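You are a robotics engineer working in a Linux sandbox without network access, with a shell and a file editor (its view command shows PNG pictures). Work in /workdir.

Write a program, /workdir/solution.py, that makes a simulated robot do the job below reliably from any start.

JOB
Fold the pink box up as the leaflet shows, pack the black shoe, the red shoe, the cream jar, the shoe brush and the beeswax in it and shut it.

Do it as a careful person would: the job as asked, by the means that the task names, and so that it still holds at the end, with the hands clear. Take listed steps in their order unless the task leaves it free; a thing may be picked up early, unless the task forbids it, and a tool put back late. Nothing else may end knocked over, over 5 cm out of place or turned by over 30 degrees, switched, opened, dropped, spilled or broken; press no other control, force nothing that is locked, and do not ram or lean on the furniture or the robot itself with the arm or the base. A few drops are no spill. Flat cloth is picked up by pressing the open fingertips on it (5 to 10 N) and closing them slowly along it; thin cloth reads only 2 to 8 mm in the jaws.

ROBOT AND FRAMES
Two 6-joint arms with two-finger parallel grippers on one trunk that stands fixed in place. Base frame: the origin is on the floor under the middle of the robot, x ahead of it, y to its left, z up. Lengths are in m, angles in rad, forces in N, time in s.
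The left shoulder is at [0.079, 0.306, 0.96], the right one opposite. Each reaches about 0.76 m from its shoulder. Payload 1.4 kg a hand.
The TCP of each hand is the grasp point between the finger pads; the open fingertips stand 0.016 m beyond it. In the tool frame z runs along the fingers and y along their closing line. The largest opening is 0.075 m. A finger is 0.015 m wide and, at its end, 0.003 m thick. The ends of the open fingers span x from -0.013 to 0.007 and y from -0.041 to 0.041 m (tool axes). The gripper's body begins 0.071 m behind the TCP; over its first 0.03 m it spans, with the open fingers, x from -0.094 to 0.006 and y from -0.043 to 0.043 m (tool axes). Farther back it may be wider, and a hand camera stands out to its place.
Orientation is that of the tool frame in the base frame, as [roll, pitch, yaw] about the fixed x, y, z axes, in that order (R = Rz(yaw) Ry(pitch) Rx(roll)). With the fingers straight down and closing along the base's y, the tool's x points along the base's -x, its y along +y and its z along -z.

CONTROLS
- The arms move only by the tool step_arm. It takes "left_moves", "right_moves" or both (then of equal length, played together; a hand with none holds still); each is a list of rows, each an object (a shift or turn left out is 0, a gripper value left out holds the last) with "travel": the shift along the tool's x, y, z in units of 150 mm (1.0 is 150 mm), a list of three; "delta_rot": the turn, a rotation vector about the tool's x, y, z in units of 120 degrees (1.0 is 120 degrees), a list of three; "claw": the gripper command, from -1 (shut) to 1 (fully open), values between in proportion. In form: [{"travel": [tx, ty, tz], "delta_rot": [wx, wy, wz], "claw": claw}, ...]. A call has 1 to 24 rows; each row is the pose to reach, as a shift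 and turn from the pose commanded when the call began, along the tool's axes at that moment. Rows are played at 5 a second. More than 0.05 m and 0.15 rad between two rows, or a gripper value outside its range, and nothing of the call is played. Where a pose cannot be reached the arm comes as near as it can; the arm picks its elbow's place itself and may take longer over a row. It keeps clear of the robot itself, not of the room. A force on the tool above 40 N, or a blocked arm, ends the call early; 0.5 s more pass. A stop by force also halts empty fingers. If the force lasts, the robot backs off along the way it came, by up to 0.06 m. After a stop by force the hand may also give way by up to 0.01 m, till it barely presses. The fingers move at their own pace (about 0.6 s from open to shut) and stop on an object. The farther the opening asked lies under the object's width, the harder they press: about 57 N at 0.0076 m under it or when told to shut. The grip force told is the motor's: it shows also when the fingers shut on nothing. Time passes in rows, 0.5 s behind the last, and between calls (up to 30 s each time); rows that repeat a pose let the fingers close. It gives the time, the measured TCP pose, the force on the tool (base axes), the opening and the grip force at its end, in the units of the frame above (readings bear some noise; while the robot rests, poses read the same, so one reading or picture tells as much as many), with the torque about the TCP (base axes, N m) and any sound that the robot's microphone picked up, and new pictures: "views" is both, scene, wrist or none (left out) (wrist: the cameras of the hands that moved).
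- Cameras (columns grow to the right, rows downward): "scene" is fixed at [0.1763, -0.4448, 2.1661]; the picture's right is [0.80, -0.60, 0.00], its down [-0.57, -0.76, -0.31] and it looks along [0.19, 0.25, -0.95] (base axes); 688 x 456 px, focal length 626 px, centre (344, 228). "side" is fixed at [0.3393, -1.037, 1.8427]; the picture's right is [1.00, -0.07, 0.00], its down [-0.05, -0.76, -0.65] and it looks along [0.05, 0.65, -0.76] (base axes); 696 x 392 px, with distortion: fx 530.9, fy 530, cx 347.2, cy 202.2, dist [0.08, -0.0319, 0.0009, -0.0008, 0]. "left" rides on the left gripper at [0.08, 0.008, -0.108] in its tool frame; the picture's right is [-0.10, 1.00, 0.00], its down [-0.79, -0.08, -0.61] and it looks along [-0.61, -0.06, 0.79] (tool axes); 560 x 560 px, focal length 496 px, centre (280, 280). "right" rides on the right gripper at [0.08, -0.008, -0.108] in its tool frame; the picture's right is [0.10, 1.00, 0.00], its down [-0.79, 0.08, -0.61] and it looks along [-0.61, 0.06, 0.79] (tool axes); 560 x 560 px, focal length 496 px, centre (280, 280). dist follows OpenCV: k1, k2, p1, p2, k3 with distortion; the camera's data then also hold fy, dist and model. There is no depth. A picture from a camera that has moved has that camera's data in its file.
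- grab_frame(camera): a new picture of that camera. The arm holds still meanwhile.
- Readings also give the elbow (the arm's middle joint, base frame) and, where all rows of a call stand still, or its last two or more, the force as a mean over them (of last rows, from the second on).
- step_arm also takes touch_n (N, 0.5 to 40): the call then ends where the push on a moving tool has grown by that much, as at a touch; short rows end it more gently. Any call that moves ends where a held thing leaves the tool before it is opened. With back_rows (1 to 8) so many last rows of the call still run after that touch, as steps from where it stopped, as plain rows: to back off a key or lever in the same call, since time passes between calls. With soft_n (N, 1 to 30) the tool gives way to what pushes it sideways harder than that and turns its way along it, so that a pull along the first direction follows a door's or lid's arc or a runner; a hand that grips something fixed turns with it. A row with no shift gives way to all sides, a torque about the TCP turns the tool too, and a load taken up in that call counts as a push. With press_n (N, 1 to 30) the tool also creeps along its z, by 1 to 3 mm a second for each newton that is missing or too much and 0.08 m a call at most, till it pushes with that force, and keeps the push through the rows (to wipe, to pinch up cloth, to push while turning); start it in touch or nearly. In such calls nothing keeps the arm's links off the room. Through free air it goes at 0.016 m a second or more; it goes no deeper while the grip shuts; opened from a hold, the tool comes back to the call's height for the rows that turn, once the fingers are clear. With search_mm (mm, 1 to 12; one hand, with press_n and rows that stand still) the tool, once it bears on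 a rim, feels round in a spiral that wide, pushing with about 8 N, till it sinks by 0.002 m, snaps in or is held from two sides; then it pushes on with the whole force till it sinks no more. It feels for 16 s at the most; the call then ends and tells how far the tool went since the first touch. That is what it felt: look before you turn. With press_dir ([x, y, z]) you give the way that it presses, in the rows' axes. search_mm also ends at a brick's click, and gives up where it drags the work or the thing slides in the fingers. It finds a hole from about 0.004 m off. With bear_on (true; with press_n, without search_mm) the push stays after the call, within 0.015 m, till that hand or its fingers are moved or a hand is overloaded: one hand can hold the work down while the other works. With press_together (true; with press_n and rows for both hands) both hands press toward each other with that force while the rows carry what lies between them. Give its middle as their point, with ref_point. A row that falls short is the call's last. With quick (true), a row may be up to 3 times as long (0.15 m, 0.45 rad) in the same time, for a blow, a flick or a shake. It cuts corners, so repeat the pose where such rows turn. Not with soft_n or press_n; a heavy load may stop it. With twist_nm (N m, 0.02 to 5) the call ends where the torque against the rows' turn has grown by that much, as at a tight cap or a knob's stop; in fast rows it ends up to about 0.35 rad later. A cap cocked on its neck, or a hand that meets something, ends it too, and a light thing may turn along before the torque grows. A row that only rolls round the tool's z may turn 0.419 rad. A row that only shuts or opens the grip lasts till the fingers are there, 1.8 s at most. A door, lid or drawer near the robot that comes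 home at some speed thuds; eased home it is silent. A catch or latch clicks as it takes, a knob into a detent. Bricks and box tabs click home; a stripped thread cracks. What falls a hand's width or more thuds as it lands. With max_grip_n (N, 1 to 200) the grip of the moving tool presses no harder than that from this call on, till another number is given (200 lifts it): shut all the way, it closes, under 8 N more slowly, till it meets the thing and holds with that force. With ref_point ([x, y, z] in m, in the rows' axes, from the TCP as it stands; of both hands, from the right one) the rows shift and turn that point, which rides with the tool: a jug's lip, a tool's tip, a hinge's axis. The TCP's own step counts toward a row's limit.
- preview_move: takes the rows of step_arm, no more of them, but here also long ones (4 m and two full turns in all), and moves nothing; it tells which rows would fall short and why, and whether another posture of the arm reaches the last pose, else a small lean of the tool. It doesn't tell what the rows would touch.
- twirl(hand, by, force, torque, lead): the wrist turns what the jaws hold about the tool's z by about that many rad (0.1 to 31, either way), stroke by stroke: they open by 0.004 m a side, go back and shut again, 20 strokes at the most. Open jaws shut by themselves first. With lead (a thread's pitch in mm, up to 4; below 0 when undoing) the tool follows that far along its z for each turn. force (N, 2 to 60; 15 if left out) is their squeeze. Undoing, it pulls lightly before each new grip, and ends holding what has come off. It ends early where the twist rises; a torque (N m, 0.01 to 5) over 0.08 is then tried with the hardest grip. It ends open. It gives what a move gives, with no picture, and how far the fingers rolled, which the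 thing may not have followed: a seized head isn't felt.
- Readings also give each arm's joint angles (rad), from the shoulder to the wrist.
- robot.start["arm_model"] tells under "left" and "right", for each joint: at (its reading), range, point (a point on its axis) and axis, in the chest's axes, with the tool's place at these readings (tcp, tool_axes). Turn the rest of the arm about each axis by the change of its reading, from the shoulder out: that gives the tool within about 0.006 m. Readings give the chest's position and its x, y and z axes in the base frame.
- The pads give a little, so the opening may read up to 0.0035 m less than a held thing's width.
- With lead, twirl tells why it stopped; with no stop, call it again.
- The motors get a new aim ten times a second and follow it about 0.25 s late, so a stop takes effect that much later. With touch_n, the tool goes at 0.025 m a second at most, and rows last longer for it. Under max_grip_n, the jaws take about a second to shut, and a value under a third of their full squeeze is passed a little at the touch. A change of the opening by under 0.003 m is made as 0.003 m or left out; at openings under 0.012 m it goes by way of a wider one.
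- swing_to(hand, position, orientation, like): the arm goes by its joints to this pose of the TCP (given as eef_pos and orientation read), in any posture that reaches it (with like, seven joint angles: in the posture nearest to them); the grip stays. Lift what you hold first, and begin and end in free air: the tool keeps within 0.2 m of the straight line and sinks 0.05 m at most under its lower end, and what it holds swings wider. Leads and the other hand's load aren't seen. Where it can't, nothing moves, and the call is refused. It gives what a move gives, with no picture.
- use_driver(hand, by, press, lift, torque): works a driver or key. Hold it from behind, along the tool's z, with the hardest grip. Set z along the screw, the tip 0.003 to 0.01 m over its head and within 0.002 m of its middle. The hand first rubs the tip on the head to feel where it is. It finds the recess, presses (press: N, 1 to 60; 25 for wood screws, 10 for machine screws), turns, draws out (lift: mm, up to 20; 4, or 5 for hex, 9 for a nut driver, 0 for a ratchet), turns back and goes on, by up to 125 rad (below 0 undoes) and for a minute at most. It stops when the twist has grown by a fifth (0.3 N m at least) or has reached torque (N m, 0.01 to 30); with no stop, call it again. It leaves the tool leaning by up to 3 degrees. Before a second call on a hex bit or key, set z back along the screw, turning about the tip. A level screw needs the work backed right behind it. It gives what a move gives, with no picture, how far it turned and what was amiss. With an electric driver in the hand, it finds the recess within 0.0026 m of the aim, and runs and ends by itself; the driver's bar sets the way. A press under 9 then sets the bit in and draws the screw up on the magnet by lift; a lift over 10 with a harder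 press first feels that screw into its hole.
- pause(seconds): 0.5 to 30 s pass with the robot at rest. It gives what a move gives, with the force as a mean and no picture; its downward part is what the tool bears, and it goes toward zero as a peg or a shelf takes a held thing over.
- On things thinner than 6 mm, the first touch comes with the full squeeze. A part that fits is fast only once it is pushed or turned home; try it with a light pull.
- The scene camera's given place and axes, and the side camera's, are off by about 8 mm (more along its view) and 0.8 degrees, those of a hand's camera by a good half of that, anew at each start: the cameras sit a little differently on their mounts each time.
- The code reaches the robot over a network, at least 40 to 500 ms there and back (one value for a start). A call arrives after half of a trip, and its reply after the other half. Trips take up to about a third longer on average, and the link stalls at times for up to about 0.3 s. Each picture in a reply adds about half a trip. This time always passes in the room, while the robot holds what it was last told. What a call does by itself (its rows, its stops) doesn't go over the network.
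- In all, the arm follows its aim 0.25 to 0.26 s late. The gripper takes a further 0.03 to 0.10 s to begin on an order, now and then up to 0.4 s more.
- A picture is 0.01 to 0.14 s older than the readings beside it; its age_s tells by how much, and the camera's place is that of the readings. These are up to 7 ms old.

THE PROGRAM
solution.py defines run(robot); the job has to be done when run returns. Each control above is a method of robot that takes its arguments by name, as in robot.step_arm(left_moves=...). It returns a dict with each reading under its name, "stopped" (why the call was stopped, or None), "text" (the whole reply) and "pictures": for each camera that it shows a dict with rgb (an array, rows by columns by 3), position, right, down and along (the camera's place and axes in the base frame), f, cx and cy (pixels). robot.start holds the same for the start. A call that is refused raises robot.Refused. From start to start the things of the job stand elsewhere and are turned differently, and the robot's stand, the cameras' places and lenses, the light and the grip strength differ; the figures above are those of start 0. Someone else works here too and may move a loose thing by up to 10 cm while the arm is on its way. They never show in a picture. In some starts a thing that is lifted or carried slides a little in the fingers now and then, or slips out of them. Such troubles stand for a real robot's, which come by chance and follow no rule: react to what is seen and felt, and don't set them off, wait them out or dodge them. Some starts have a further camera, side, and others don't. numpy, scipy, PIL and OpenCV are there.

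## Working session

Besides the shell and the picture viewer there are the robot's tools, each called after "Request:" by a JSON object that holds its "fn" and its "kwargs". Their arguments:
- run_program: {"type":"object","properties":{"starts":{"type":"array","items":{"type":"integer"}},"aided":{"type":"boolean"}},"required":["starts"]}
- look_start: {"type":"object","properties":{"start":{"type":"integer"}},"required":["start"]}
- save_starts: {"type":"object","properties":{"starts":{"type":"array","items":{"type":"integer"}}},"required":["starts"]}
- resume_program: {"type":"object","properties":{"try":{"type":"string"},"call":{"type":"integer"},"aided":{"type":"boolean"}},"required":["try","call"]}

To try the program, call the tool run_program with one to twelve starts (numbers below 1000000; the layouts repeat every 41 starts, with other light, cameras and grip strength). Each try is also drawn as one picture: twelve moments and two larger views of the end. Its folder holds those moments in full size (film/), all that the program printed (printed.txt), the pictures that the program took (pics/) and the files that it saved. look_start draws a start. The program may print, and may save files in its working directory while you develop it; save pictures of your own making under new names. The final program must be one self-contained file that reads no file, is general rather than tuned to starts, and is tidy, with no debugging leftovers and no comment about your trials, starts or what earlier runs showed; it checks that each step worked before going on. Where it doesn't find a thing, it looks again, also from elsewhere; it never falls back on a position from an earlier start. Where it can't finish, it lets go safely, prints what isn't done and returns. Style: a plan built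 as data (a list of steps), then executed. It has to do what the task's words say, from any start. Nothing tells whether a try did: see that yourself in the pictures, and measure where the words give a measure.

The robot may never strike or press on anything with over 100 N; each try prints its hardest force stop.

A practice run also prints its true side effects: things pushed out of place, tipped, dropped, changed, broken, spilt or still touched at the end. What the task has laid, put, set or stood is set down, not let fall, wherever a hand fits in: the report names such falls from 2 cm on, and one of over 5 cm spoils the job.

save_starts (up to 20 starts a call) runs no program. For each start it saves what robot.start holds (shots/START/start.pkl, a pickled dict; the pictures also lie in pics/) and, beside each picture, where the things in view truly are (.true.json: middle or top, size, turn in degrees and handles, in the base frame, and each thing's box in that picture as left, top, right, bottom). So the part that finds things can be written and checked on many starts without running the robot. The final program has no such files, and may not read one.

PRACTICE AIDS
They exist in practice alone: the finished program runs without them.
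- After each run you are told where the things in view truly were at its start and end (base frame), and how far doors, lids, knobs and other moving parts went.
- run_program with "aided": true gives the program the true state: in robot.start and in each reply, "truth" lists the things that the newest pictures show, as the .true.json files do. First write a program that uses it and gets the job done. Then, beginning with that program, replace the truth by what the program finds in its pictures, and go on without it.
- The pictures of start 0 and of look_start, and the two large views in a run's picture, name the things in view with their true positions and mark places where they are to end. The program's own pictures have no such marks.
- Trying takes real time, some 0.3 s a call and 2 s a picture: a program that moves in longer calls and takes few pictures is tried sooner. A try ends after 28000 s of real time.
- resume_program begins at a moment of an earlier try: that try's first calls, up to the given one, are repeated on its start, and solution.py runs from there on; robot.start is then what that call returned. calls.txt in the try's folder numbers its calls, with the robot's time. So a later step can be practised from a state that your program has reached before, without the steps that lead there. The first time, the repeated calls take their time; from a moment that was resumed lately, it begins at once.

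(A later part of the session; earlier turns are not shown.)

```bash
cd /workdir; python3 - <<'E'
s=open('off4.py').read()
a=s.index('S0=['); b=s.index('\n',a)
s=s[:a]+"S0=[(6,0,3,10,6,1,1),(6,-10,6,-14,12,1,1),(6,-35,12,-45,14,1,1),(6,-5,14,-50,14,1,1),(6,-85,33,-72,12,1,0),(6,-45,35,-76,12,1,0),(6,-3,33,-76,12,1,0),(6,-40,0,-105,32,0,0),(6,-40,0,-160,34,0,0),(6,15,0,-112,10,0,0),(6,50,0,-118,10,0,0),(6,85,0,-125,16,0,0),(3,0,0,0,38,0,0),(3,74,0,58,34,0,0),(3,35,0,35,36,0,0),(2,190,0,60,40,0,0),(2,130,0,60,36,0,0)]"+s[b:]
s=s.replace("140,830,895,0]","160,790,880,0]").replace("25,40,25,10]","25,40,25,.1]").replace('maxiter=45','maxiter=70')
s+="\nfor i in np.where((y*d>12))[0]: print(D[i][0],d[i],FR[i,6,:3,3],FR[i,4,:3,3],FR[i,3,:3,3])\n"
open('off4.py','w').write(s)
E
time python3 off4.py
```

```text
149.86692812690154
[[   6.   -2.   -1.    9.    3.]
 [   6.  -16.    9.  -14.    3.]
 [   6.  -45.   11.  -47.    6.]
 [   6.   11.   11.  -52.    9.]
 [   6.  -96.   41.  -73.    4.]
 [   6.  -39.   41.  -85.   10.]
 [   6.   -6.   30.  -79.    6.]
 [   6.  -33.   -0. -110.   24.]
 [   6.  -38.    0. -165.   27.]
 [   6.   13.    0. -118.    3.]
 [   6.   54.   -0. -127.    8.]
 [   6.   82.   -0. -129.   11.]
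 [   3.    4.    0.   -2.   46.]
 [   3.   72.    0.   68.   37.]
 [   3.   41.    0.   29.   40.]
 [   2.  191.    0.   58.   37.]
 [   2.  131.   -0.   54.   38.]] [166. 782. 867.   0.]
wrong [-21. -15. -12. -11.  -8.  -6.  -5.  -3.  -1.   0.   0.   0.   1.   1.   2.   2.   4.   4.   5.   7.  14.  29.]
wrong [-5. -3. -2. -2. -2.  0.  1.  1.  4.  4. 10. 12. 13. 34.]
body -21.35565315631146 [ 262. -412.  792.] [ 199. -487.  933.] [ 208. -500. 1006.]
body -15.014314943587976 [ 254. -434.  800.] [ 219. -499.  955.] [ 221. -502. 1029.]
body 13.703542770991518 [ 236. -294.  860.] [ 176. -347. 1012.] [ 142. -333. 1077.]
body 28.937283303610982 [ 230. -322.  847.] [ 223. -289. 1016.] [ 201. -290. 1087.]
arm1 34.093031861709235 [ 303. -150.  839.] [ 211. -104.  976.] [ 197. -122. 1047.]
arm0 12.087190730058763 [ 507. -105.  869.] [399. -74. 999.] [ 368.  -94. 1063.]
arm1 12.854771211358159 [311. -41. 855.] [203.  -4. 984.] [ 190.  -32. 1051.]
real	2m5.035s
user	1m48.752s
sys	0m22.955s
```

```bash
cd /workdir; python3 - <<'E'
s=open('src/a_geom.py').read()
s+='''# The arm as balls: link, centre, radius. The jaws' balls are counted from the pad and mirrored.
JAW_BALLS = np.array([(0, 2, 9, 6), (-10, 5, -14, 12), (-38, 11, -47, 12), (0, 12, -50, 13)])
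ARM_BALLS = ((6, (-92, 38, -74), 9), (6, (-92, -38, -74), 9), (6, (-42, 38, -82), 13), (6, (-42, -38, -82), 13),
             (6, (-4, 32, -79), 9), (6, (-4, -32, -79), 9), (6, (-88, 0, -74), 10), (6, (-36, 0, -110), 27),
             (6, (-38, 0, -165), 29), (6, (15, 0, -118), 7), (6, (52, 0, -125), 9), (6, (82, 0, -127), 13),
             (3, (4, 0, 0), 46), (3, (72, 0, 68), 37), (3, (41, 0, 29), 40),
             (2, (191, 0, 58), 38), (2, (131, 0, 54), 38), (2, (70, 0, 40), 38))
RADII = np.r_[JAW_BALLS[:, 3], JAW_BALLS[:, 3], [ball[2] for ball in ARM_BALLS]]
BEAM_FRONT, BEAM_LOW, BEAM_HIGH, BEAM_END = 166.0, 782.0, 870.0, 430.0


def balls(hand, q, gap):
    frames, jaw = links(hand, q), JAW_BALLS[:, :3] + (0, gap / 2, 0)
    return np.r_[apply(frames[6], np.r_[jaw, jaw * (1, -1, 1)]),
                 [apply(frames[link], centre) for link, centre, _ in ARM_BALLS]]


def beam_clearance(centres):
    """How far an arm's balls are from the beam that carries the arms."""
    x, y, z = centres.T
    beyond = np.maximum(np.c_[x - BEAM_FRONT, abs(y) - BEAM_END, np.maximum(BEAM_LOW - z, z - BEAM_HIGH)], 0)
    return (np.linalg.norm(beyond, axis=1) - RADII).min()


def arm_clearance(centres, others):
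    return (np.linalg.norm(centres[:, None] - others, axis=2) - RADII[:, None] - RADII).min()


'''
open('src/a_geom.py','w').write(s)
s=open('src/c_arm.py').read()
s=s.replace('''    def margin(self, *poses):
        return min(self.plan(pose)[2] for pose in poses)
''','''    def room(self, *poses, beside=None):
        """The least room (mm, or 0.01 rad of a joint) at these poses, with the other arm at the pose beside."""
        other, least = self.cell.arms[OTHER[self.hand]], np.inf
        others = [balls(other.hand, q, beside.gap) for q in other.plan(beside)[:2]] if beside else []
        for pose in poses:
            expected, command, margin = self.plan(pose)
            least = min(least, 100 * margin)
            for i, q in enumerate((expected, command) if pose.force.any() or beside else (expected,)):
                centres = balls(self.hand, q, OPEN if pose.gap is None else pose.gap)
                least = min(least, beam_clearance(centres), arm_clearance(centres, others[i]) if beside else np.inf)
        return least
''')
open('src/c_arm.py','w').write(s)
s=open('src/e_start.py').read()
s=s.replace("arm.margin(pose) > 0.15","arm.room(pose) > 15")
open('src/e_start.py','w').write(s)
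s=open('x2.py').read()
s=s.replace("s.arm.margin(s.at(-3, 60, 25), s.at(0, 60, lift=70))","s.arm.room(s.at(-3, 60, 25), s.at(0, 75, lift=70), s.at(0, 75, lift=35))/100").replace("s.arm.margin(s.at(t, 46, 25 if t <= 24 else 10)) > 0.03","s.arm.room(s.at(t, 46, 25 if t <= 24 else 10)) > 3")
s=s[:s.index('def run')]
open('x2.py','w').write(s)
E
cat > dry.py <<'E'
import pickle,sys,time
exec(''.join(open('src/'+f).read() for f in sorted(__import__('os').listdir('src')) if f.endswith('.py')))
np.set_printoptions(precision=1,suppress=True,linewidth=200)
class R: start=pickle.load(open('shots/18/start.pkl','rb'))
cell=Cell(R()); w=cell.world
E
cat > off5.py <<'E'
exec(open('dry.py').read()); exec(open('x2.py').read())
for x in (330,360,390,420,450):
  for y in (-90,):
    w.state[:3]=x,y,0; print('--',x,y)
    for name, spots in (('left side', (-40, 0, 40)), ('right side', (-40, 0, 40)), ('left wing', (-20, 0, 20)), ('right wing', (-20, 0, 20)),('lid flap',(-60,0,60)),('inner wall',(-60,0,60))): choose(cell,name,spots)
E
python3 off5.py
```

```text
-- 330 -90
left side left 1 -40 tilt 42 margin -0.27
right side right 1 0 tilt 45 margin 0.27
left wing right -1 -20 tilt 27 margin -0.24
right wing left -1 0 tilt 45 margin 0.31
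lid flap left -1 0 tilt 45 margin 0.57
inner wall right 1 0 tilt 45 margin 0.61
-- 360 -90
left side left 1 -40 tilt 39 margin -0.13
right side right 1 -40 tilt 45 margin 0.20
left wing left 1 -20 tilt 45 margin -0.13
right wing left 1 20 tilt 45 margin 0.17
lid flap left -1 0 tilt 45 margin 0.72
inner wall right 1 0 tilt 45 margin 0.75
-- 390 -90
left side left 1 40 tilt 6 margin 0.09
right side right -1 -40 tilt 45 margin 0.21
left wing right -1 -20 tilt 15 margin 0.11
right wing left 1 20 tilt 45 margin 0.19
lid flap left -1 0 tilt 45 margin 0.66
inner wall right 1 0 tilt 45 margin 0.69
-- 420 -90
left side right -1 0 tilt 42 margin 0.14
right side right -1 -40 tilt 45 margin -0.07
left wing left 1 -20 tilt 45 margin 0.16
right wing left 1 20 tilt 45 margin -0.08
lid flap left -1 0 tilt 42 margin 0.59
inner wall right 1 0 tilt 45 margin 0.62
-- 450 -90
left side right -1 40 tilt 42 margin 0.37
right side right -1 -40 tilt 45 margin -0.36
left wing left 1 0 tilt 39 margin 0.43
right wing left 1 20 tilt 45 margin -0.36
lid flap left -1 60 tilt 45 margin 0.66
inner wall right 1 0 tilt 45 margin 0.54
```

```bash
cd /workdir; sed -n '1,/^def run/p' x1.py | head -n -1 >> x2.py; cat > x4.py <<'E'
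def one(cell, name, spots, **k):
    s = choose(cell, name, spots); approach(s); first(s, **k); s.arm.move(s.at(0, OPEN, lift=90)); cell.world.set_angle(name, np.nan_to_num(now(name)), 3)
def run(robot):
    cell = begin(robot); w = cell.world
    one(cell, 'right side', (-30, 0, 30)); one(cell, 'right wing', (-20, 0, 20)); one(cell, 'lid flap', (0,), N=16)
    park(cell); slide(cell, 'right', shift(430, -100, TABLE), (0, -20), 14, 0.7)
    park(cell); v = cell.look('scene'); w.state[:3] = 430, -100, 0; w.doubt_box(30, 10); print(w.see_box(v, w.search_box(v, 40, 20, grain=4), (4,3,2,2)), w.state[:3], truebox())
    one(cell, 'left side', (-30, 0, 30)); one(cell, 'left wing', (-20, 0, 20))
E
./mk.sh "x2.py x4.py" runs/038_start21/ck_slid.pkl
```

```text
call 44
```

Request:
{"fn": "resume_program", "kwargs": {"try": "038_start21", "call": 44, "aided": true}}

```text
start 21: the program ran to its end; ended at 177 s after 91 calls; force stops 0; side effects: none; picture: runs/042_start21/film.png
truly, at the start (base frame, m): pink box middle [0.353, -0.163, 0.741], turned -4.0 degrees; black shoe middle [0.452, 0.184, 0.755], turned 130.0 degrees; pink box inside top [0.353, -0.161, 0.743], turned -4.0 degrees; red shoe middle [0.195, 0.19, 0.755], turned 11.0 degrees; cream jar middle [0.241, -0.394, 0.755], turned 174.0 degrees; shoe brush middle [0.505, -0.409, 0.753], turned 174.0 degrees; beeswax middle [0.355, -0.457, 0.751], turned -112.0 degrees; orange last forepart middle [0.276, -0.595, 0.767], turned -90.0 degrees; red last forepart middle [0.277, -0.68, 0.767], turned -90.0 degrees; pink box left lid wing middle [0.233, 0.023, 0.741], turned to 0.0 degrees (shut 90.0, open 0.0); pink box left back ear middle [0.218, -0.064, 0.741], turned to 0.0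 degrees (shut 90.0, open 0.0); pink box lid middle [0.365, 0.011, 0.741], turned to -0.0 degrees (shut 90.0, open 0.0); pink box back wall middle [0.359, -0.073, 0.741], turned to -0.0 degrees (shut 90.0, open 0.0); green last forepart middle [0.276, -0.765, 0.767], turned -90.0 degrees; pink box lid flap middle [0.37, 0.091, 0.741], turned to 0.0 degrees (shut 90.0, open 0.0); pink box left side middle [0.211, -0.153, 0.741], turned to 0.0 degrees (shut 90.0, open 0.0)
truly, at the end (base frame, m): pink box middle [0.459, -0.08, 0.742], turned 6.0 degrees; black shoe middle [0.46, 0.218, 0.755], turned 101.0 degrees; pink box inside top [0.459, -0.078, 0.743], turned 6.0 degrees; red shoe middle [0.195, 0.19, 0.755], turned 11.0 degrees; cream jar middle [0.241, -0.394, 0.755], turned 174.0 degrees; shoe brush middle [0.505, -0.409, 0.753], turned 174.0 degrees; beeswax middle [0.355, -0.457, 0.751], turned -112.0 degrees; pink box left lid wing middle [0.311, 0.083, 0.745], turned to 11.9 degrees (shut 90.0, open 0.0); pink box left back ear middle [0.31, -0.005, 0.745], turned to 0.3 degrees (shut 90.0, open 0.0); pink box lid middle [0.442, 0.094, 0.742], turned to 0.1 degrees (shut 90.0, open 0.0); pink box lid flap middle [0.434, 0.173, 0.743], turned to 4.1 degrees (shut 90.0, open 0.0); pink box back wall middle [0.451, 0.01, 0.742], turned to -0.1 degrees (shut 90.0, open 0.0); pink box left side middle [0.318, -0.094, 0.745], turned to 10.4 degrees (shut 90.0, open 0.0); orange last forepart middle [0.276, -0.595, 0.767], turned -90.0 degrees; red last forepart middle [0.277, -0.68, 0.767], turned -90.0 degrees; pink box right lid wing middle [0.574, 0.109, 0.742], turned to 2.7 degrees (shut 90.0, open 0.0)
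truly, parts that move: pink box left lid wing turns from 90 (shut) to 0 (open) degrees: 0 at the start, 0 to 33.3 on the way, 11.9 at the end; pink box left back ear turns from 90 (shut) to 0 (open) degrees: 0 at the start, 0 to 0.3 on the way, 0.3 at the end; pink box lid turns from 90 (shut) to 0 (open) degrees: -0 at the start, -0.1 to 0.1 on the way, 0.1 at the end; pink box back wall turns from 90 (shut) to 0 (open) degrees: -0 at the start, -0.1 to 0.1 on the way, -0.1 at the end; pink box lid flap turns from 90 (shut) to 0 (open) degrees: 0 at the start, 0 to 17.6 on the way, 4.1 at the end; pink box left side turns from 90 (shut) to 0 (open) degrees: 0 at the start, 0 to 32.2 on the way, 10.4 at the end; pink box inner wall turns from 90 (shut) to 0 (open) degrees: -0 at the start, -0 to -0 on the way, -0 at the end; pink box left front ear turns from 90 (shut) to 0 (open) degrees: 0 at the start, 0 to 0 on the way, 0 at the end
SR9
right wing left 1 20 tilt 45 margin 0.17
see 0.97 [-3.5  1.4 -0.2]
 down in -4.3 3.8 out 40.5 0.8 t-3.8 g44.9 G0 F-5,27 M-0.58 SR9
 sq in -1.7 3.8 out 33.5 1.5 t-3.7 g35.2 G13 F0,25 M0.53 SR9
 t6 in -2.7 2.9 out 32.0 7.0 t6.7 g35.0 G10 F1,26 M0.58 SR9 WR12
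 t12 in -1.9 3.4 out 31.8 10.8 t12.4 g34.5 G9 F3,22 M0.50 SR9 WR18
 t18 in -0.5 4.1 out 17.7 10.0 t17.9 g19.1 G0 F2,22 M0.12 SR9 WR3
  !! stopped in row 1 (left hand): the arm was blocked (hand on something outside); the commanded pose is now the measured one
 t24 in 0.9 5.2 out 0.9 5.2 t0.0 g0.0 G0 F1,0 M-0.05 SR9 WR3
 rel in -14.5 5.5 out 28.5 4.2 t-1.8 g43.0 G0 F-6,2 M-0.02 SR9 WR3
lid flap left -1 0 tilt 45 margin 0.70
see 1.00 [-0.9 -1.3  0.8]
 down in -4.6 3.7 out 39.0 1.1 t-3.5 g43.7 G0 F-3,27 M0.04 WR3
 sq in -4.5 3.8 out 31.6 1.5 t-3.7 g36.1 G16 F0,26 M0.57 WR3
 t6 in -4.5 4.0 out 31.2 7.8 t6.1 g35.9 G13 F2,25 M0.70 WR3 FLAP11
 t12 in -3.7 4.5 out 30.9 11.9 t11.9 g35.4 G12 F2,26 M0.70 WR3 FLAP18
 t18 in 1.1 5.1 out 1.1 5.1 t0.0 g0.0 G0 F-2,24 M-0.01 WR3 FLAP4
 t24 in 1.3 5.8 out 1.3 5.8 t0.0 g0.0 G0 F-2,24 M0.01 WR3 FLAP4
 rel in -5.7 11.9 out 38.5 12.0 t0.1 g44.2 G0 F-1,-0 M-0.04 WR3 FLAP4
down [ -1.5 -19.5   5. ] [-2.1 -0.7 14.3]
slid [51.3 -0.3  7. ] [  1.  -11.9  -0.6] [-7.6 -1.9  9.3] [9.8 0.4 0. ] 473 -76 z741 yaw6 t0
up 462 -80 z742 yaw6 t0
0.9221183800623053 [462.3 -76.8   6. ] 462 -80 z742 yaw6 t0
left side right -1 30 tilt 36 margin 0.51
see 0.96 [3.  1.1 0. ]
 down in -3.3 4.1 out 49.3 1.2 t-3.1 g52.7 G0 F-2,28 M0.09 
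 sq in -4.0 3.9 out 42.4 1.4 t-3.0 g46.5 G10 F2,27 M0.74 
 t6 in -4.0 5.3 out 41.8 10.3 t6.2 g46.0 G16 F2,27 M0.84 SL11
 t12 in -1.9 5.6 out 42.5 15.6 t12.6 g45.5 G15 F3,27 M0.89 SL18
 t18 in -0.9 6.2 out 41.9 20.6 t18.5 g45.1 G12 F4,28 M0.77 SL25
 t24 in 0.6 7.7 out 41.0 26.7 t25.3 g44.6 G8 F6,28 M0.65 SL32
 rel in -4.9 11.5 out 49.6 11.7 t0.2 g54.5 G0 F-2,-0 M-0.02 SL10
left wing left 1 -20 tilt 42 margin 0.44
see 0.93 [-2.4 -3.  -0.4]
 down in -4.4 3.6 out 39.9 0.6 t-4.0 g44.4 G0 F-2,26 M-0.38 SL10 WR3 FLAP4
 sq in -5.6 4.2 out 32.3 1.5 t-4.1 g38.0 G16 F2,26 M0.50 SL10 WR3 FLAP4
 t6 in -4.4 4.2 out 32.9 8.1 t6.1 g37.5 G14 F2,26 M0.57 SL10 WL12 WR3 FLAP4
 t12 in -3.5 4.4 out 33.0 12.2 t12.2 g37.3 G12 F3,25 M0.56 SL10 WL19 WR3 FLAP4
 t18 in -2.3 4.9 out 32.6 16.5 t18.4 g36.8 G10 F3,25 M0.47 SL10 WL27 WR3 FLAP4
 t24 in -0.6 5.8 out 31.3 20.6 t24.9 g35.2 G11 F3,24 M0.25 SL10 WL33 WR3 FLAP4
 rel in -6.2 12.9 out 40.0 13.0 t0.1 g46.2 G0 F-1,1 M-0.02 SL10 WL12 WR3 FLAP4
```

```bash
cd /workdir; cat > x5.py <<'E'
def relook(cell, hand, name):
    a = now(name); cell.world.set_angle(name, a if a == a else cell.world.angle(name), 3); return cell.world.angle(name)
def stroke(s, th0, T, P, backs, hold=0):
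    arm, L = s.arm, s.L; b0, b1 = backs; c = L*sin(th0); g = b0+L*cos(th0)+1.5*sin(th0)
    t0 = -bearing(g, CARD) if th0 < 12 else 0; sh = 0.2 if th0 < 12 else 0; G = min(g+7, OPEN); c -= 0 if th0 < 12 else CARD
    arm.move(s.at(t0, G, lift=8, back=b0)); arm.settle(1.2); arm.move(s.at(t0, G, share=sh, back=b0), s.at(t0, G, P, share=sh, back=b0), step=8)
    arm.move(s.at(t0, g, P, claw=g-3, share=sh*.7, back=b0-1), max_grip_n=200); s.show(' sq')
    b0 = arm.gap()-(g-b0)
    def at(t, k):
        b = b0+(b1-b0)*k; phi = np.degrees(np.arcsin(min(1, (c+b*(sin(t)-sin(t0)))/L))); gap = b*cos(t)+L*cos(phi)+1.5*sin(phi)
        return s.at(t, gap, P, claw=gap-3, back=b)
    for k in (1/3, 2/3, 1):
        arm.move(at(t0+(T-t0)*k, k), turn=4); s.show(' t%.0f' % (t0+(T-t0)*k))
    if hold: cell.call('pause', seconds=hold); s.show(' held')
    G = min(b1+L+6, OPEN); arm.move(s.at(T, G, P/2, back=b1), s.at(T/2, G, back=b1), s.at(0, G, lift=8, back=b1)); s.show(' rel')
def brake(s, th0, T, P=14):
    arm, L = s.arm, s.L; g = 3+L*cos(th0)+8
    arm.move(s.at(0, g+4, lift=8, back=7)); arm.settle(1.2); arm.move(s.at(0, g+4, back=6), s.at(0, g+4, P, back=4), step=8)
    arm.move(*[s.at(0, x, P, back=3) for x in np.linspace(g, 8, 6)], s.at(0, 3, P, back=1.5, claw=0), max_grip_n=25); s.show(' shut')
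    for t in T:
        R = lambda t, P, gap=3, claw=0: Pose(s.frame() @ ry(-t) @ inverse(s.frame()) @ s.at(0, gap, back=1.5+(gap-3)/2*0, lift=1+t*.1).tool, claw, (0,0,-P))
        arm.move(R(t/2, 6), R(t, 5), turn=4); s.show(' over%d' % t); cell.look(arm.hand)
        arm.move(s.at(t, 10, back=3, lift=5), s.at(t-15, 30, back=8, lift=8), s.at(0, 40, back=15, lift=10), max_grip_n=200); s.show(' rel')
        cell.call('pause', seconds=5); s.show(' 5s')
        if t != T[-1]: arm.move(s.at(0, 30, 8, back=8), s.at(0, 3, 8, back=1.5, claw=0), max_grip_n=25, step=5)
def fold(c, name, spots, T=(20, 30)):
    global cell; cell = c
    s = choose(cell, name, spots); approach(s); th = 0
    for i in range(6):
        if th > 47: break
        if th < 6: stroke(s, th, 24, 27, (17, 7))
        else: stroke(s, th, min(s.most, 34), 18, (26, 21))
        th = relook(cell, s.arm.hand, name)
    brake(s, th, T); s.arm.move(s.at(0, 50, back=22, lift=90)); relook(cell, s.arm.hand, name); cell.look(s.arm.hand)
def run(robot):
    cell = begin(robot); w = cell.world
    fold(cell, 'right side', (-30, 0, 30)); checkpoint(cell, 'SR')
E
./mk.sh "x2.py x5.py" runs/038_start21/ck_slid.pkl
```

```text
call 44
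```

Request:
{"fn": "resume_program", "kwargs": {"try": "038_start21", "call": 44, "aided": true}}

```text
start 21: the program ran to its end; ended at 181 s after 84 calls; force stops 2, the hardest at 40 N; side effects: none; picture: runs/043_start21/film.png
truly, at the start (base frame, m): pink box middle [0.353, -0.163, 0.741], turned -4.0 degrees; black shoe middle [0.452, 0.184, 0.755], turned 130.0 degrees; pink box inside top [0.353, -0.161, 0.743], turned -4.0 degrees; red shoe middle [0.195, 0.19, 0.755], turned 11.0 degrees; cream jar middle [0.241, -0.394, 0.755], turned 174.0 degrees; shoe brush middle [0.505, -0.409, 0.753], turned 174.0 degrees; beeswax middle [0.355, -0.457, 0.751], turned -112.0 degrees; orange last forepart middle [0.276, -0.595, 0.767], turned -90.0 degrees; red last forepart middle [0.277, -0.68, 0.767], turned -90.0 degrees; pink box left lid wing middle [0.233, 0.023, 0.741], turned to 0.0 degrees (shut 90.0, open 0.0); pink box left back ear middle [0.218, -0.064, 0.741], turned to 0.0 degrees (shut 90.0, open 0.0); pink box lid middle [0.365, 0.011, 0.741], turned to -0.0 degrees (shut 90.0, open 0.0); pink box back wall middle [0.359, -0.073, 0.741], turned to -0.0 degrees (shut 90.0, open 0.0); green last forepart middle [0.276, -0.765, 0.767], turned -90.0 degrees; pink box lid flap middle [0.37, 0.091, 0.741], turned to 0.0 degrees (shut 90.0, open 0.0); pink box left side middle [0.211, -0.153, 0.741], turned to 0.0 degrees (shut 90.0, open 0.0)
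truly, at the end (base frame, m): pink box middle [0.351, -0.098, 0.741], turned -2.0 degrees; black shoe middle [0.456, 0.2, 0.755], turned 114.0 degrees; pink box inside top [0.351, -0.096, 0.743], turned -2.0 degrees; red shoe middle [0.195, 0.19, 0.755], turned 11.0 degrees; cream jar middle [0.241, -0.394, 0.755], turned 174.0 degrees; shoe brush middle [0.505, -0.409, 0.753], turned 174.0 degrees; beeswax middle [0.355, -0.457, 0.751], turned -112.0 degrees; pink box right side middle [0.492, -0.104, 0.749], turned to 19.9 degrees (shut 90.0, open 0.0); pink box right front ear middle [0.488, -0.195, 0.749], turned to 0.4 degrees (shut 90.0, open 0.0); pink box right back ear middle [0.495, -0.015, 0.749], turned to 0.6 degrees (shut 90.0, open 0.0); pink box front wall middle [0.348, -0.188, 0.742], turned to 0.4 degrees (shut 90.0, open 0.0); leaflet middle [0.678, -0.064, 0.873], turned -76.0 degrees; pink box back wall middle [0.355, -0.008, 0.741], turned to -0.0 degrees (shut 90.0, open 0.0); pink box wall top middle [0.347, -0.212, 0.742], turned to -0.1 degrees (shut 90.0, open 0.0); pink box right lid wing middle [0.491, 0.073, 0.742], turned to 0.5 degrees (shut 90.0, open 0.0); pink box inner wall middle [0.346, -0.235, 0.742], turned to -0.0 degrees (shut 90.0, open 0.0)
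truly, parts that move: pink box left lid wing turns from 90 (shut) to 0 (open) degrees: 0 at the start, 0 to 0 on the way, 0 at the end; pink box left back ear turns from 90 (shut) to 0 (open) degrees: 0 at the start, 0 to 0 on the way, 0 at the end; pink box lid turns from 90 (shut) to 0 (open) degrees: -0 at the start, -0 to -0 on the way, -0 at the end; pink box back wall turns from 90 (shut) to 0 (open) degrees: -0 at the start, -0 to 0.3 on the way, -0 at the end; pink box lid flap turns from 90 (shut) to 0 (open) degrees: 0 at the start, 0 to 0 on the way, 0 at the end; pink box left side turns from 90 (shut) to 0 (open) degrees: 0 at the start, 0 to 0 on the way, 0 at the end; pink box inner wall turns from 90 (shut) to 0 (open) degrees: -0 at the start, -0 to -0 on the way, -0 at the end; pink box left front ear turns from 90 (shut) to 0 (open) degrees: 0 at the start, 0 to 0 on the way, 0 at the end
as blocked (hand on something outside); the commanded pose is now the measured one
 t24 in -7.6 5.4 out 33.9 23.6 t23.7 g45.3 G0 F-1,3 M-0.02 SR12
 rel in -12.4 5.4 out 41.6 4.5 t-0.9 g54.1 G0 F-4,-0 M-0.05 SR12
 sq in -25.2 5.7 out 39.4 3.3 t-2.2 g64.6 G6 F0,20 M0.56 SR12
 t10 in -21.8 5.9 out 37.1 15.9 t9.7 g59.8 G2 F2,20 M0.69 SR30
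 t22 in -21.1 5.4 out 30.4 25.9 t21.8 g55.4 G0 F2,19 M0.55 SR44
  !! stopped in row 2 (right hand): the arm was blocked (hand on something outside); the commanded pose is now the measured one
 t34 in -15.9 7.6 out 25.0 36.5 t35.2 g50.1 G0 F1,1 M0.00 SR21
 rel in -30.7 5.5 out 37.7 3.0 t-2.1 g68.5 G0 F-4,1 M-0.02 SR21
 sq in -34.3 5.5 out 28.0 3.0 t-2.3 g62.3 G4 F1,20 M0.65 SR21
 t11 in -30.5 6.2 out 26.1 15.4 t9.3 g57.3 G1 F2,20 M0.61 SR39
 t23 in -31.3 5.3 out 19.5 24.4 t20.5 g54.3 G0 F1,19 M0.57 SR53
  !! stopped in row 2 (right hand): the arm was blocked (hand on something outside); the commanded pose is now the measured one
 t34 in -24.5 7.9 out 16.7 34.8 t33.2 g49.2 G0 F1,0 M-0.03 SR29
 rel in -31.8 5.4 out 36.3 2.9 t-2.1 g68.1 G0 F-5,-1 M-0.05 SR29
 sq in -27.5 5.9 out 32.8 5.1 t-0.8 g60.3 G1 F2,19 M0.60 SR29
 t11 in -24.9 6.1 out 30.9 16.6 t10.7 g56.8 G0 F1,19 M0.51 SR29
 t23 in -23.9 6.4 out 21.5 24.8 t22.1 g49.0 G0 F0,18 M0.26 SR28
  !! stopped in row 2 (right hand): the arm was blocked (hand on something outside); the commanded pose is now the measured one
 t34 in -22.5 7.3 out 15.0 32.0 t33.4 g44.9 G0 F1,1 M-0.03 SR28
 rel in -29.4 5.1 out 38.9 3.2 t-1.6 g68.3 G0 F-4,1 M-0.07 SR28
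 sq in -29.8 5.7 out 29.8 4.6 t-1.0 g59.6 G1 F1,19 M0.59 SR28
 t11 in -27.8 6.2 out 27.7 16.0 t10.0 g56.4 G0 F0,18 M0.48 SR28
 t23 in -25.2 6.1 out 21.6 24.8 t21.8 g50.4 G0 F0,19 M0.44 SR43
  !! stopped in row 2 (right hand): the arm was blocked (hand on something outside); the commanded pose is now the measured one
 t34 in -20.8 7.6 out 16.7 33.1 t34.2 g45.3 G0 F0,0 M-0.02 SR29
 rel in -30.3 5.1 out 37.8 2.5 t-2.1 g68.1 G0 F-5,1 M-0.07 SR29
 shut in -1.4 7.0 out 26.0 8.0 t2.2 g27.4 G22 F1,16 M0.22 SR7
 over20 in 1.8 5.9 out 1.8 5.9 t0.0 g0.0 G46 F-1,5 M-0.09 SR1 BR1
 rel in -18.5 11.5 out 21.1 11.0 t-0.6 g39.6 G0 F-3,1 M-0.06 SR13 BR1
 5s in -17.4 12.2 out 22.2 11.6 t-0.8 g39.6 G0 F-2,0 M0.01 SR13 BR1
 over30 in -10.6 16.6 out 9.9 28.5 t30.3 g23.7 G21 F-2,15 M0.48 SR52 BR1
 rel in -16.0 15.7 out 24.0 15.4 t-0.4 g40.0 G0 F-2,1 M-0.10 SR16 BR1
 5s in -15.6 15.7 out 24.4 15.4 t-0.4 g40.0 G0 F-3,2 M-0.10 SR16 BR1
CHECKPOINT SR call 128 t181
```

```bash
cd /workdir; cat > x5.py <<'E'
def relook(cell, hand, name):
    a = now(name); cell.world.set_angle(name, a if a == a else cell.world.angle(name), 3); return cell.world.angle(name)
def stroke(s, th0, T, Ps, backs, hold=0, show=True):
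    arm, L = s.arm, s.L; b0, b1 = backs; c = L*sin(th0); g = b0+L*cos(th0)+1.5*sin(th0); P = Ps[0]
    t0 = -bearing(g, CARD) if th0 < 12 else 0; sh = 0.2 if th0 < 12 else 0; G = min(g+7, OPEN); c -= 0 if th0 < 12 else CARD
    arm.move(s.at(t0, G, lift=8, back=b0)); arm.settle(1.2); arm.move(s.at(t0, G, share=sh, back=b0), s.at(t0, G, P, share=sh, back=b0), step=8)
    arm.move(s.at(t0, g, P, claw=g-3, share=sh*.7, back=b0-1), max_grip_n=200); s.show(' sq')
    b0 = arm.gap()-(g-b0)
    def at(t, k):
        b = b0+(b1-b0)*k; phi = np.degrees(np.arcsin(min(1, (c+b*(sin(t)-sin(t0)))/L))); gap = b*cos(t)+L*cos(phi)+1.5*sin(phi)
        return s.at(t, gap, P+(Ps[1]-P)*k, claw=gap-3, back=b)
    for k in (1/3, 2/3, 1):
        arm.move(at(t0+(T-t0)*k, k), turn=4)
        if show or k == 1: s.show(' t%.0f' % (t0+(T-t0)*k))
    if hold: cell.call('pause', seconds=hold); s.show(' held')
    G = min(b1+L+6, OPEN); arm.move(s.at(T, G, 5, back=b1), s.at(T/2, G, back=b1), s.at(0, G, lift=8, back=b1)); s.show(' rel')
def fold(c, name, spots):
    global cell; cell = c
    s = choose(cell, name, spots); approach(s); th = 0
    for i in range(7):
        if th < 6: stroke(s, th, 24, (27, 13), (17, 7))
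        else: stroke(s, th, min(s.most, 39), (14, 9), (26, 19) if th < 35 else (18, 8), hold=10*(i == 5), show=False)
        th = relook(cell, s.arm.hand, name)
    cell.call('pause', seconds=20); s.show(' 20s')
    s.arm.move(s.at(0, 60, back=22, lift=90)); relook(cell, s.arm.hand, name); cell.look(s.arm.hand)
def run(robot):
    cell = begin(robot); w = cell.world
    fold(cell, 'right side', (-30, 0, 30)); checkpoint(cell, 'SR')
E
./mk.sh "x2.py x5.py" runs/038_start21/ck_slid.pkl
```

```text
call 44
```

Request:
{"fn": "resume_program", "kwargs": {"try": "038_start21", "call": 44, "aided": true}}

```text
start 21: the program ran to its end; ended at 185 s after 79 calls; force stops 1, the hardest at 40 N; side effects: none; picture: runs/044_start21/film.png
truly, at the start (base frame, m): pink box middle [0.353, -0.163, 0.741], turned -4.0 degrees; black shoe middle [0.452, 0.184, 0.755], turned 130.0 degrees; pink box inside top [0.353, -0.161, 0.743], turned -4.0 degrees; red shoe middle [0.195, 0.19, 0.755], turned 11.0 degrees; cream jar middle [0.241, -0.394, 0.755], turned 174.0 degrees; shoe brush middle [0.505, -0.409, 0.753], turned 174.0 degrees; beeswax middle [0.355, -0.457, 0.751], turned -112.0 degrees; orange last forepart middle [0.276, -0.595, 0.767], turned -90.0 degrees; red last forepart middle [0.277, -0.68, 0.767], turned -90.0 degrees; pink box left lid wing middle [0.233, 0.023, 0.741], turned to 0.0 degrees (shut 90.0, open 0.0); pink box left back ear middle [0.218, -0.064, 0.741], turned to 0.0 degrees (shut 90.0, open 0.0); pink box lid middle [0.365, 0.011, 0.741], turned to -0.0 degrees (shut 90.0, open 0.0); pink box back wall middle [0.359, -0.073, 0.741], turned to -0.0 degrees (shut 90.0, open 0.0); green last forepart middle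 [0.276, -0.765, 0.767], turned -90.0 degrees; pink box lid flap middle [0.37, 0.091, 0.741], turned to 0.0 degrees (shut 90.0, open 0.0); pink box left side middle [0.211, -0.153, 0.741], turned to 0.0 degrees (shut 90.0, open 0.0)
truly, at the end (base frame, m): pink box middle [0.365, -0.108, 0.741], turned -3.0 degrees; black shoe middle [0.455, 0.196, 0.755], turned 118.0 degrees; pink box inside top [0.365, -0.106, 0.743], turned -3.0 degrees; red shoe middle [0.195, 0.19, 0.755], turned 11.0 degrees; cream jar middle [0.241, -0.394, 0.755], turned 174.0 degrees; shoe brush middle [0.505, -0.409, 0.753], turned 174.0 degrees; beeswax middle [0.355, -0.457, 0.751], turned -112.0 degrees; pink box right side middle [0.507, -0.116, 0.742], turned to 0.1 degrees (shut 90.0, open 0.0); pink box right back ear middle [0.512, -0.027, 0.742], turned to 0.4 degrees (shut 90.0, open 0.0); pink box right front ear middle [0.501, -0.207, 0.742], turned to 0.5 degrees (shut 90.0, open 0.0); pink box back wall middle [0.37, -0.018, 0.742], turned to 0.1 degrees (shut 90.0, open 0.0); pink box front wall middle [0.36, -0.197, 0.742], turned to 0.7 degrees (shut 90.0, open 0.0); leaflet middle [0.678, -0.064, 0.873], turned -76.0 degrees; pink box wall top middle [0.358, -0.221, 0.742], turned to -0.1 degrees (shut 90.0, open 0.0); pink box right lid wing middle [0.507, 0.061, 0.742], turned to 0.2 degrees (shut 90.0, open 0.0); pink box inner wall middle [0.357, -0.245, 0.742], turned to -0.1 degrees (shut 90.0, open 0.0)
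truly, parts that move: pink box left lid wing turns from 90 (shut) to 0 (open) degrees: 0 at the start, 0 to 0 on the way, 0 at the end; pink box left back ear turns from 90 (shut) to 0 (open) degrees: 0 at the start, 0 to 0 on the way, 0 at the end; pink box lid turns from 90 (shut) to 0 (open) degrees: -0 at the start, -0 to -0 on the way, -0 at the end; pink box back wall turns from 90 (shut) to 0 (open) degrees: -0 at the start, -0 to 0.2 on the way, 0.1 at the end; pink box lid flap turns from 90 (shut) to 0 (open) degrees: 0 at the start, 0 to 0 on the way, 0 at the end; pink box left side turns from 90 (shut) to 0 (open) degrees: 0 at the start, 0 to 0 on the way, 0 at the end; pink box inner wall turns from 90 (shut) to 0 (open) degrees: -0 at the start, -0.1 to -0 on the way, -0.1 at the end; pink box left front ear turns from 90 (shut) to 0 (open) degrees: 0 at the start, 0 to 0 on the way, 0 at the end
ght side right -1 0 tilt 45 margin 0.14
see 0.97 [-0.2 -0.2 -0.4]
 sq in -18.3 5.2 out 39.9 2.3 t-2.8 g58.2 G17 F1,29 M0.76 
 t6 in -15.1 5.0 out 39.9 11.1 t6.4 g55.4 G13 F2,23 M0.71 SR13
 t15 in -9.2 6.3 out 35.8 18.5 t15.2 g46.7 G0 F0,19 M0.32 
 t24 in -7.6 7.0 out 31.7 24.4 t23.9 g43.0 G0 F-1,16 M0.23 
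 rel in -10.6 10.4 out 43.9 9.9 t-0.5 g54.5 G0 F-5,1 M-0.07 
  !! stopped in row 1 (right hand): the force on the tool passed its limit at 40 N (the readings are from after the stop); the commanded pose is now the measured one
 sq in -17.1 5.2 out 41.2 1.9 t-3.2 g58.4 G0 F-7,3 M-0.10 
 t6 in -14.2 4.7 out 37.1 10.0 t5.9 g51.5 G0 F0,24 M0.63 
 t15 in -11.6 5.9 out 35.0 17.7 t14.2 g48.1 G0 F-1,23 M0.48 
 t24 in -10.3 6.7 out 30.9 24.5 t23.3 g44.9 G0 F-3,20 M0.42 
 rel in -7.9 5.0 out 46.2 5.0 t-0.0 g54.1 G0 F-5,1 M-0.02 
 sq in -12.8 5.3 out 43.9 2.5 t-2.9 g56.8 G10 F1,28 M0.75 
 t6 in -6.1 6.1 out 44.7 12.2 t6.8 g51.1 G0 F-0,22 M0.50 SR1
 t15 in -5.1 6.6 out 41.0 19.1 t15.2 g47.8 G0 F1,16 M0.34 SR1
 t24 in -3.6 7.1 out 36.9 25.3 t24.2 g44.4 G0 F-0,15 M0.28 SR1
 rel in -5.0 12.1 out 49.3 12.8 t0.7 g54.3 G0 F-5,1 M-0.02 SR1
 sq in -13.3 5.5 out 44.8 2.5 t-2.9 g58.2 G18 F-0,28 M0.78 SR1
 t6 in -9.7 5.2 out 45.4 11.5 t6.5 g55.4 G14 F2,22 M0.76 SR14 FW1
 t15 in -3.2 6.4 out 43.3 19.5 t15.7 g48.3 G0 F1,19 M0.42 
 t24 in -2.0 7.0 out 37.8 25.2 t24.6 g43.7 G0 F-1,16 M0.26 
 rel in -4.8 11.5 out 48.9 12.2 t0.7 g53.8 G0 F-7,1 M-0.03 
 sq in -13.1 5.2 out 45.1 2.8 t-2.3 g58.2 G18 F-2,28 M0.67 SR2 FW1
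 t6 in -10.6 5.2 out 44.8 11.5 t6.5 g55.7 G14 F3,22 M0.72 SR14 FW1
 t15 in -3.3 6.3 out 43.9 19.9 t16.0 g49.2 G0 F-2,20 M0.31 FW1
 t24 in -2.1 7.2 out 39.8 26.3 t24.5 g46.0 G0 F0,14 M0.26 FW1
 rel in -5.7 10.3 out 47.9 10.8 t0.6 g53.6 G0 F-6,1 M-0.04 FW1
 sq in -12.3 5.3 out 44.5 2.6 t-2.7 g56.8 G13 F0,27 M0.75 SR1 FW1
 t6 in -7.9 5.2 out 44.0 11.4 t6.7 g52.2 G9 F2,21 M0.68 SR13 FW1
 t15 in -2.4 6.7 out 43.3 19.9 t16.0 g47.6 G0 F0,18 M0.27 FW1
 t24 in -2.0 6.9 out 38.3 25.5 t24.8 g44.4 G0 F0,16 M0.24 FW1
 rel in -4.3 12.0 out 50.2 12.4 t0.5 g54.5 G0 F-5,1 M-0.06 FW1
 sq in -13.8 5.3 out 44.9 2.8 t-2.4 g58.7 G18 F0,28 M0.75 SR1 FW1
 t6 in -10.5 5.0 out 45.1 11.1 t6.3 g55.9 G13 F1,23 M0.74 SR13 FW1
 t15 in -3.5 6.4 out 44.1 20.0 t15.9 g49.5 G0 F1,18 M0.35 FW1
 t24 in -2.6 7.0 out 39.1 26.4 t24.9 g46.0 G0 F0,16 M0.30 FW1
 rel in -6.0 10.7 out 48.5 11.0 t0.3 g54.5 G0 F-6,1 M-0.06 FW1
 20s in -5.5 11.3 out 49.0 11.7 t0.4 g54.5 G0 F-1,-0 M-0.02 FW1
CHECKPOINT SR call 123 t185
```

```bash
cd /workdir; python3 - <<'E'
s=open('x5.py').read()
s=s[:s.index('def fold')]+'''def first(s, N=14, P=25, T=(8, 11, 14), hold=8):
    arm = s.arm; b = 8; g = b+s.L; t0 = -bearing(g, CARD)
    arm.move(s.at(t0, g+6, lift=10, back=b)); arm.settle(); arm.move(s.at(t0, g+6, share=.3, back=b), s.at(t0, g+6, P, share=.25, back=b), step=5)
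    arm.move(s.at(t0, g, P, claw=0, share=.2, back=b), max_grip_n=N); arm.move(arm.goal); s.show(' sq'); g = arm.gap(); b = g-s.L
    for t in T: arm.move(s.at(t, g, P, claw=0, back=b), turn=2); cell.call('pause', seconds=hold); s.show(' t%d' % t)
    arm.move(s.at(T[-1], g+8, P/2, back=b), s.at(T[-1]/2, g+8, back=b), s.at(0, g+8, lift=10, back=b), max_grip_n=200); s.show(' rel')
def fold(c, name, spots):
    global cell; cell = c
    s = choose(cell, name, spots); approach(s); first(s); th = relook(cell, s.arm.hand, name)
    for hold in (0, 10, 30, 0, 10):
        stroke(s, th, 30, (18, 10), (20, 14), hold=hold, show=False)
        cell.call('pause', seconds=5); th = relook(cell, s.arm.hand, name); print(th)
def run(robot):
    cell = begin(robot); w = cell.world
    fold(cell, 'right side', (-30, 0, 30)); checkpoint(cell, 'SR')
'''
open('x5.py','w').write(s)
E
./mk.sh "x2.py x5.py" runs/038_start21/ck_slid.pkl
```

```text
call 44
```

Request:
{"fn": "resume_program", "kwargs": {"try": "038_start21", "call": 44, "aided": true}}

```text
start 21: the program ran to its end; ended at 240 s after 67 calls; force stops 1, the hardest at 40 N; side effects: none; picture: runs/045_start21/film.png
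truly, at the start (base frame, m): pink box middle [0.353, -0.163, 0.741], turned -4.0 degrees; black shoe middle [0.452, 0.184, 0.755], turned 130.0 degrees; pink box inside top [0.353, -0.161, 0.743], turned -4.0 degrees; red shoe middle [0.195, 0.19, 0.755], turned 11.0 degrees; cream jar middle [0.241, -0.394, 0.755], turned 174.0 degrees; shoe brush middle [0.505, -0.409, 0.753], turned 174.0 degrees; beeswax middle [0.355, -0.457, 0.751], turned -112.0 degrees; orange last forepart middle [0.276, -0.595, 0.767], turned -90.0 degrees; red last forepart middle [0.277, -0.68, 0.767], turned -90.0 degrees; pink box left lid wing middle [0.233, 0.023, 0.741], turned to 0.0 degrees (shut 90.0, open 0.0); pink box left back ear middle [0.218, -0.064, 0.741], turned to 0.0 degrees (shut 90.0, open 0.0); pink box lid middle [0.365, 0.011, 0.741], turned to -0.0 degrees (shut 90.0, open 0.0); pink box back wall middle [0.359, -0.073, 0.741], turned to -0.0 degrees (shut 90.0, open 0.0); green last forepart middle [0.276, -0.765, 0.767], turned -90.0 degrees; pink box lid flap middle [0.37, 0.091, 0.741], turned to 0.0 degrees (shut 90.0, open 0.0); pink box left side middle [0.211, -0.153, 0.741], turned to 0.0 degrees (shut 90.0, open 0.0)
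truly, at the end (base frame, m): pink box middle [0.356, -0.105, 0.741], turned -3.0 degrees; black shoe middle [0.455, 0.196, 0.755], turned 117.0 degrees; pink box inside top [0.356, -0.103, 0.743], turned -3.0 degrees; red shoe middle [0.195, 0.19, 0.755], turned 11.0 degrees; cream jar middle [0.241, -0.394, 0.755], turned 174.0 degrees; shoe brush middle [0.505, -0.409, 0.753], turned 174.0 degrees; beeswax middle [0.355, -0.457, 0.751], turned -112.0 degrees; pink box right side middle [0.496, -0.111, 0.749], turned to 21.1 degrees (shut 90.0, open 0.0); pink box right back ear middle [0.5, -0.022, 0.749], turned to 0.2 degrees (shut 90.0, open 0.0); pink box right front ear middle [0.492, -0.202, 0.749], turned to 0.0 degrees (shut 90.0, open 0.0); pink box back wall middle [0.36, -0.015, 0.742], turned to 0.0 degrees (shut 90.0, open 0.0); pink box front wall middle [0.352, -0.194, 0.742], turned to 0.3 degrees (shut 90.0, open 0.0); pink box right lid wing middle [0.496, 0.066, 0.742], turned to 0.1 degrees (shut 90.0, open 0.0); pink box wall top middle [0.351, -0.218, 0.742], turned to -0.0 degrees (shut 90.0, open 0.0); leaflet middle [0.678, -0.064, 0.873], turned -76.0 degrees; pink box inner wall middle [0.35, -0.241, 0.742], turned to -0.0 degrees (shut 90.0, open 0.0)
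truly, parts that move: pink box left lid wing turns from 90 (shut) to 0 (open) degrees: 0 at the start, 0 to 0 on the way, 0 at the end; pink box left back ear turns from 90 (shut) to 0 (open) degrees: 0 at the start, 0 to 0 on the way, 0 at the end; pink box lid turns from 90 (shut) to 0 (open) degrees: -0 at the start, -0 to -0 on the way, -0 at the end; pink box back wall turns from 90 (shut) to 0 (open) degrees: -0 at the start, -0 to 0.2 on the way, 0 at the end; pink box lid flap turns from 90 (shut) to 0 (open) degrees: 0 at the start, 0 to 0 on the way, 0 at the end; pink box left side turns from 90 (shut) to 0 (open) degrees: 0 at the start, 0 to 0 on the way, 0 at the end; pink box inner wall turns from 90 (shut) to 0 (open) degrees: -0 at the start, -0 to -0 on the way, -0 at the end; pink box left front ear turns from 90 (shut) to 0 (open) degrees: 0 at the start, 0 to 0 on the way, 0 at the end
right side right -1 0 tilt 45 margin 0.14
see 0.99 [-0.1 -0.6 -0.4]
 sq in -7.4 5.6 out 40.2 2.9 t-3.2 g47.6 G12 F-1,26 M0.51 
 t8 in -7.7 5.1 out 38.8 11.3 t7.6 g46.9 G9 F2,25 M0.62 SR13
 t11 in -7.7 4.8 out 38.0 13.5 t10.7 g46.5 G15 F0,25 M0.51 SR16
 t14 in -2.1 4.5 out -2.1 4.5 t0.0 g0.0 G23 F-3,26 M-0.14 SR3
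 rel in -6.4 13.7 out 48.8 13.5 t-0.2 g55.2 G0 F-5,1 M-0.06 SR3
 sq in -15.3 5.9 out 44.7 3.8 t-2.1 g60.0 G12 F2,18 M0.54 SR4
 t30 in -8.7 7.1 out 33.8 32.8 t31.2 g49.7 G0 F2,11 M0.24 SR12
 rel in -16.0 12.1 out 45.6 12.0 t-0.0 g61.6 G0 F-1,-1 M-0.02 SR12
11.5
 sq in -16.7 5.7 out 43.1 3.5 t-2.2 g59.8 G10 F1,20 M0.55 SR12
 t30 in -8.5 7.1 out 31.2 30.7 t30.7 g46.2 G0 F-1,11 M0.18 SR15
 held in -8.6 7.2 out 31.1 30.8 t30.8 g46.2 G0 F1,11 M0.14 SR15
 rel in -13.5 11.7 out 47.7 11.6 t-0.1 g61.2 G0 F-5,2 M-0.00 SR15
15.2
  !! stopped in row 1 (right hand): the force on the tool passed its limit at 40 N (the readings are from after the stop); the commanded pose is now the measured one
 sq in -17.8 5.7 out 39.5 5.3 t-0.4 g57.3 G0 F-0,0 M0.03 SR16
 t30 in -10.8 7.2 out 30.1 31.2 t30.4 g47.4 G0 F-1,13 M0.29 SR16
 held in -10.6 7.0 out 30.2 31.1 t30.6 g47.4 G0 F-0,12 M0.20 SR16
 rel in -14.0 8.9 out 47.0 9.5 t0.6 g61.0 G0 F1,-1 M-0.03 SR16
16.0
 sq in -17.0 6.0 out 40.0 6.3 t0.3 g57.0 G0 F1,20 M0.56 SR16
 t30 in -11.6 7.1 out 29.6 31.4 t30.5 g47.8 G0 F-1,12 M0.36 SR45
 rel in -14.7 12.3 out 46.7 12.9 t0.6 g61.4 G0 F-5,1 M-0.03 SR19
18.6
 sq in -18.2 5.7 out 38.4 5.6 t-0.1 g56.6 G1 F1,20 M0.55 SR19
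 t30 in -12.2 7.1 out 29.2 30.9 t29.9 g47.8 G1 F-2,14 M0.35 SR44
 held in -12.3 7.2 out 29.1 31.0 t29.9 g47.8 G0 F0,13 M0.32 SR43
 rel in -15.1 11.2 out 46.3 11.8 t0.6 g61.4 G0 F-5,1 M-0.03 SR21
21.1
CHECKPOINT SR call 111 t240
```

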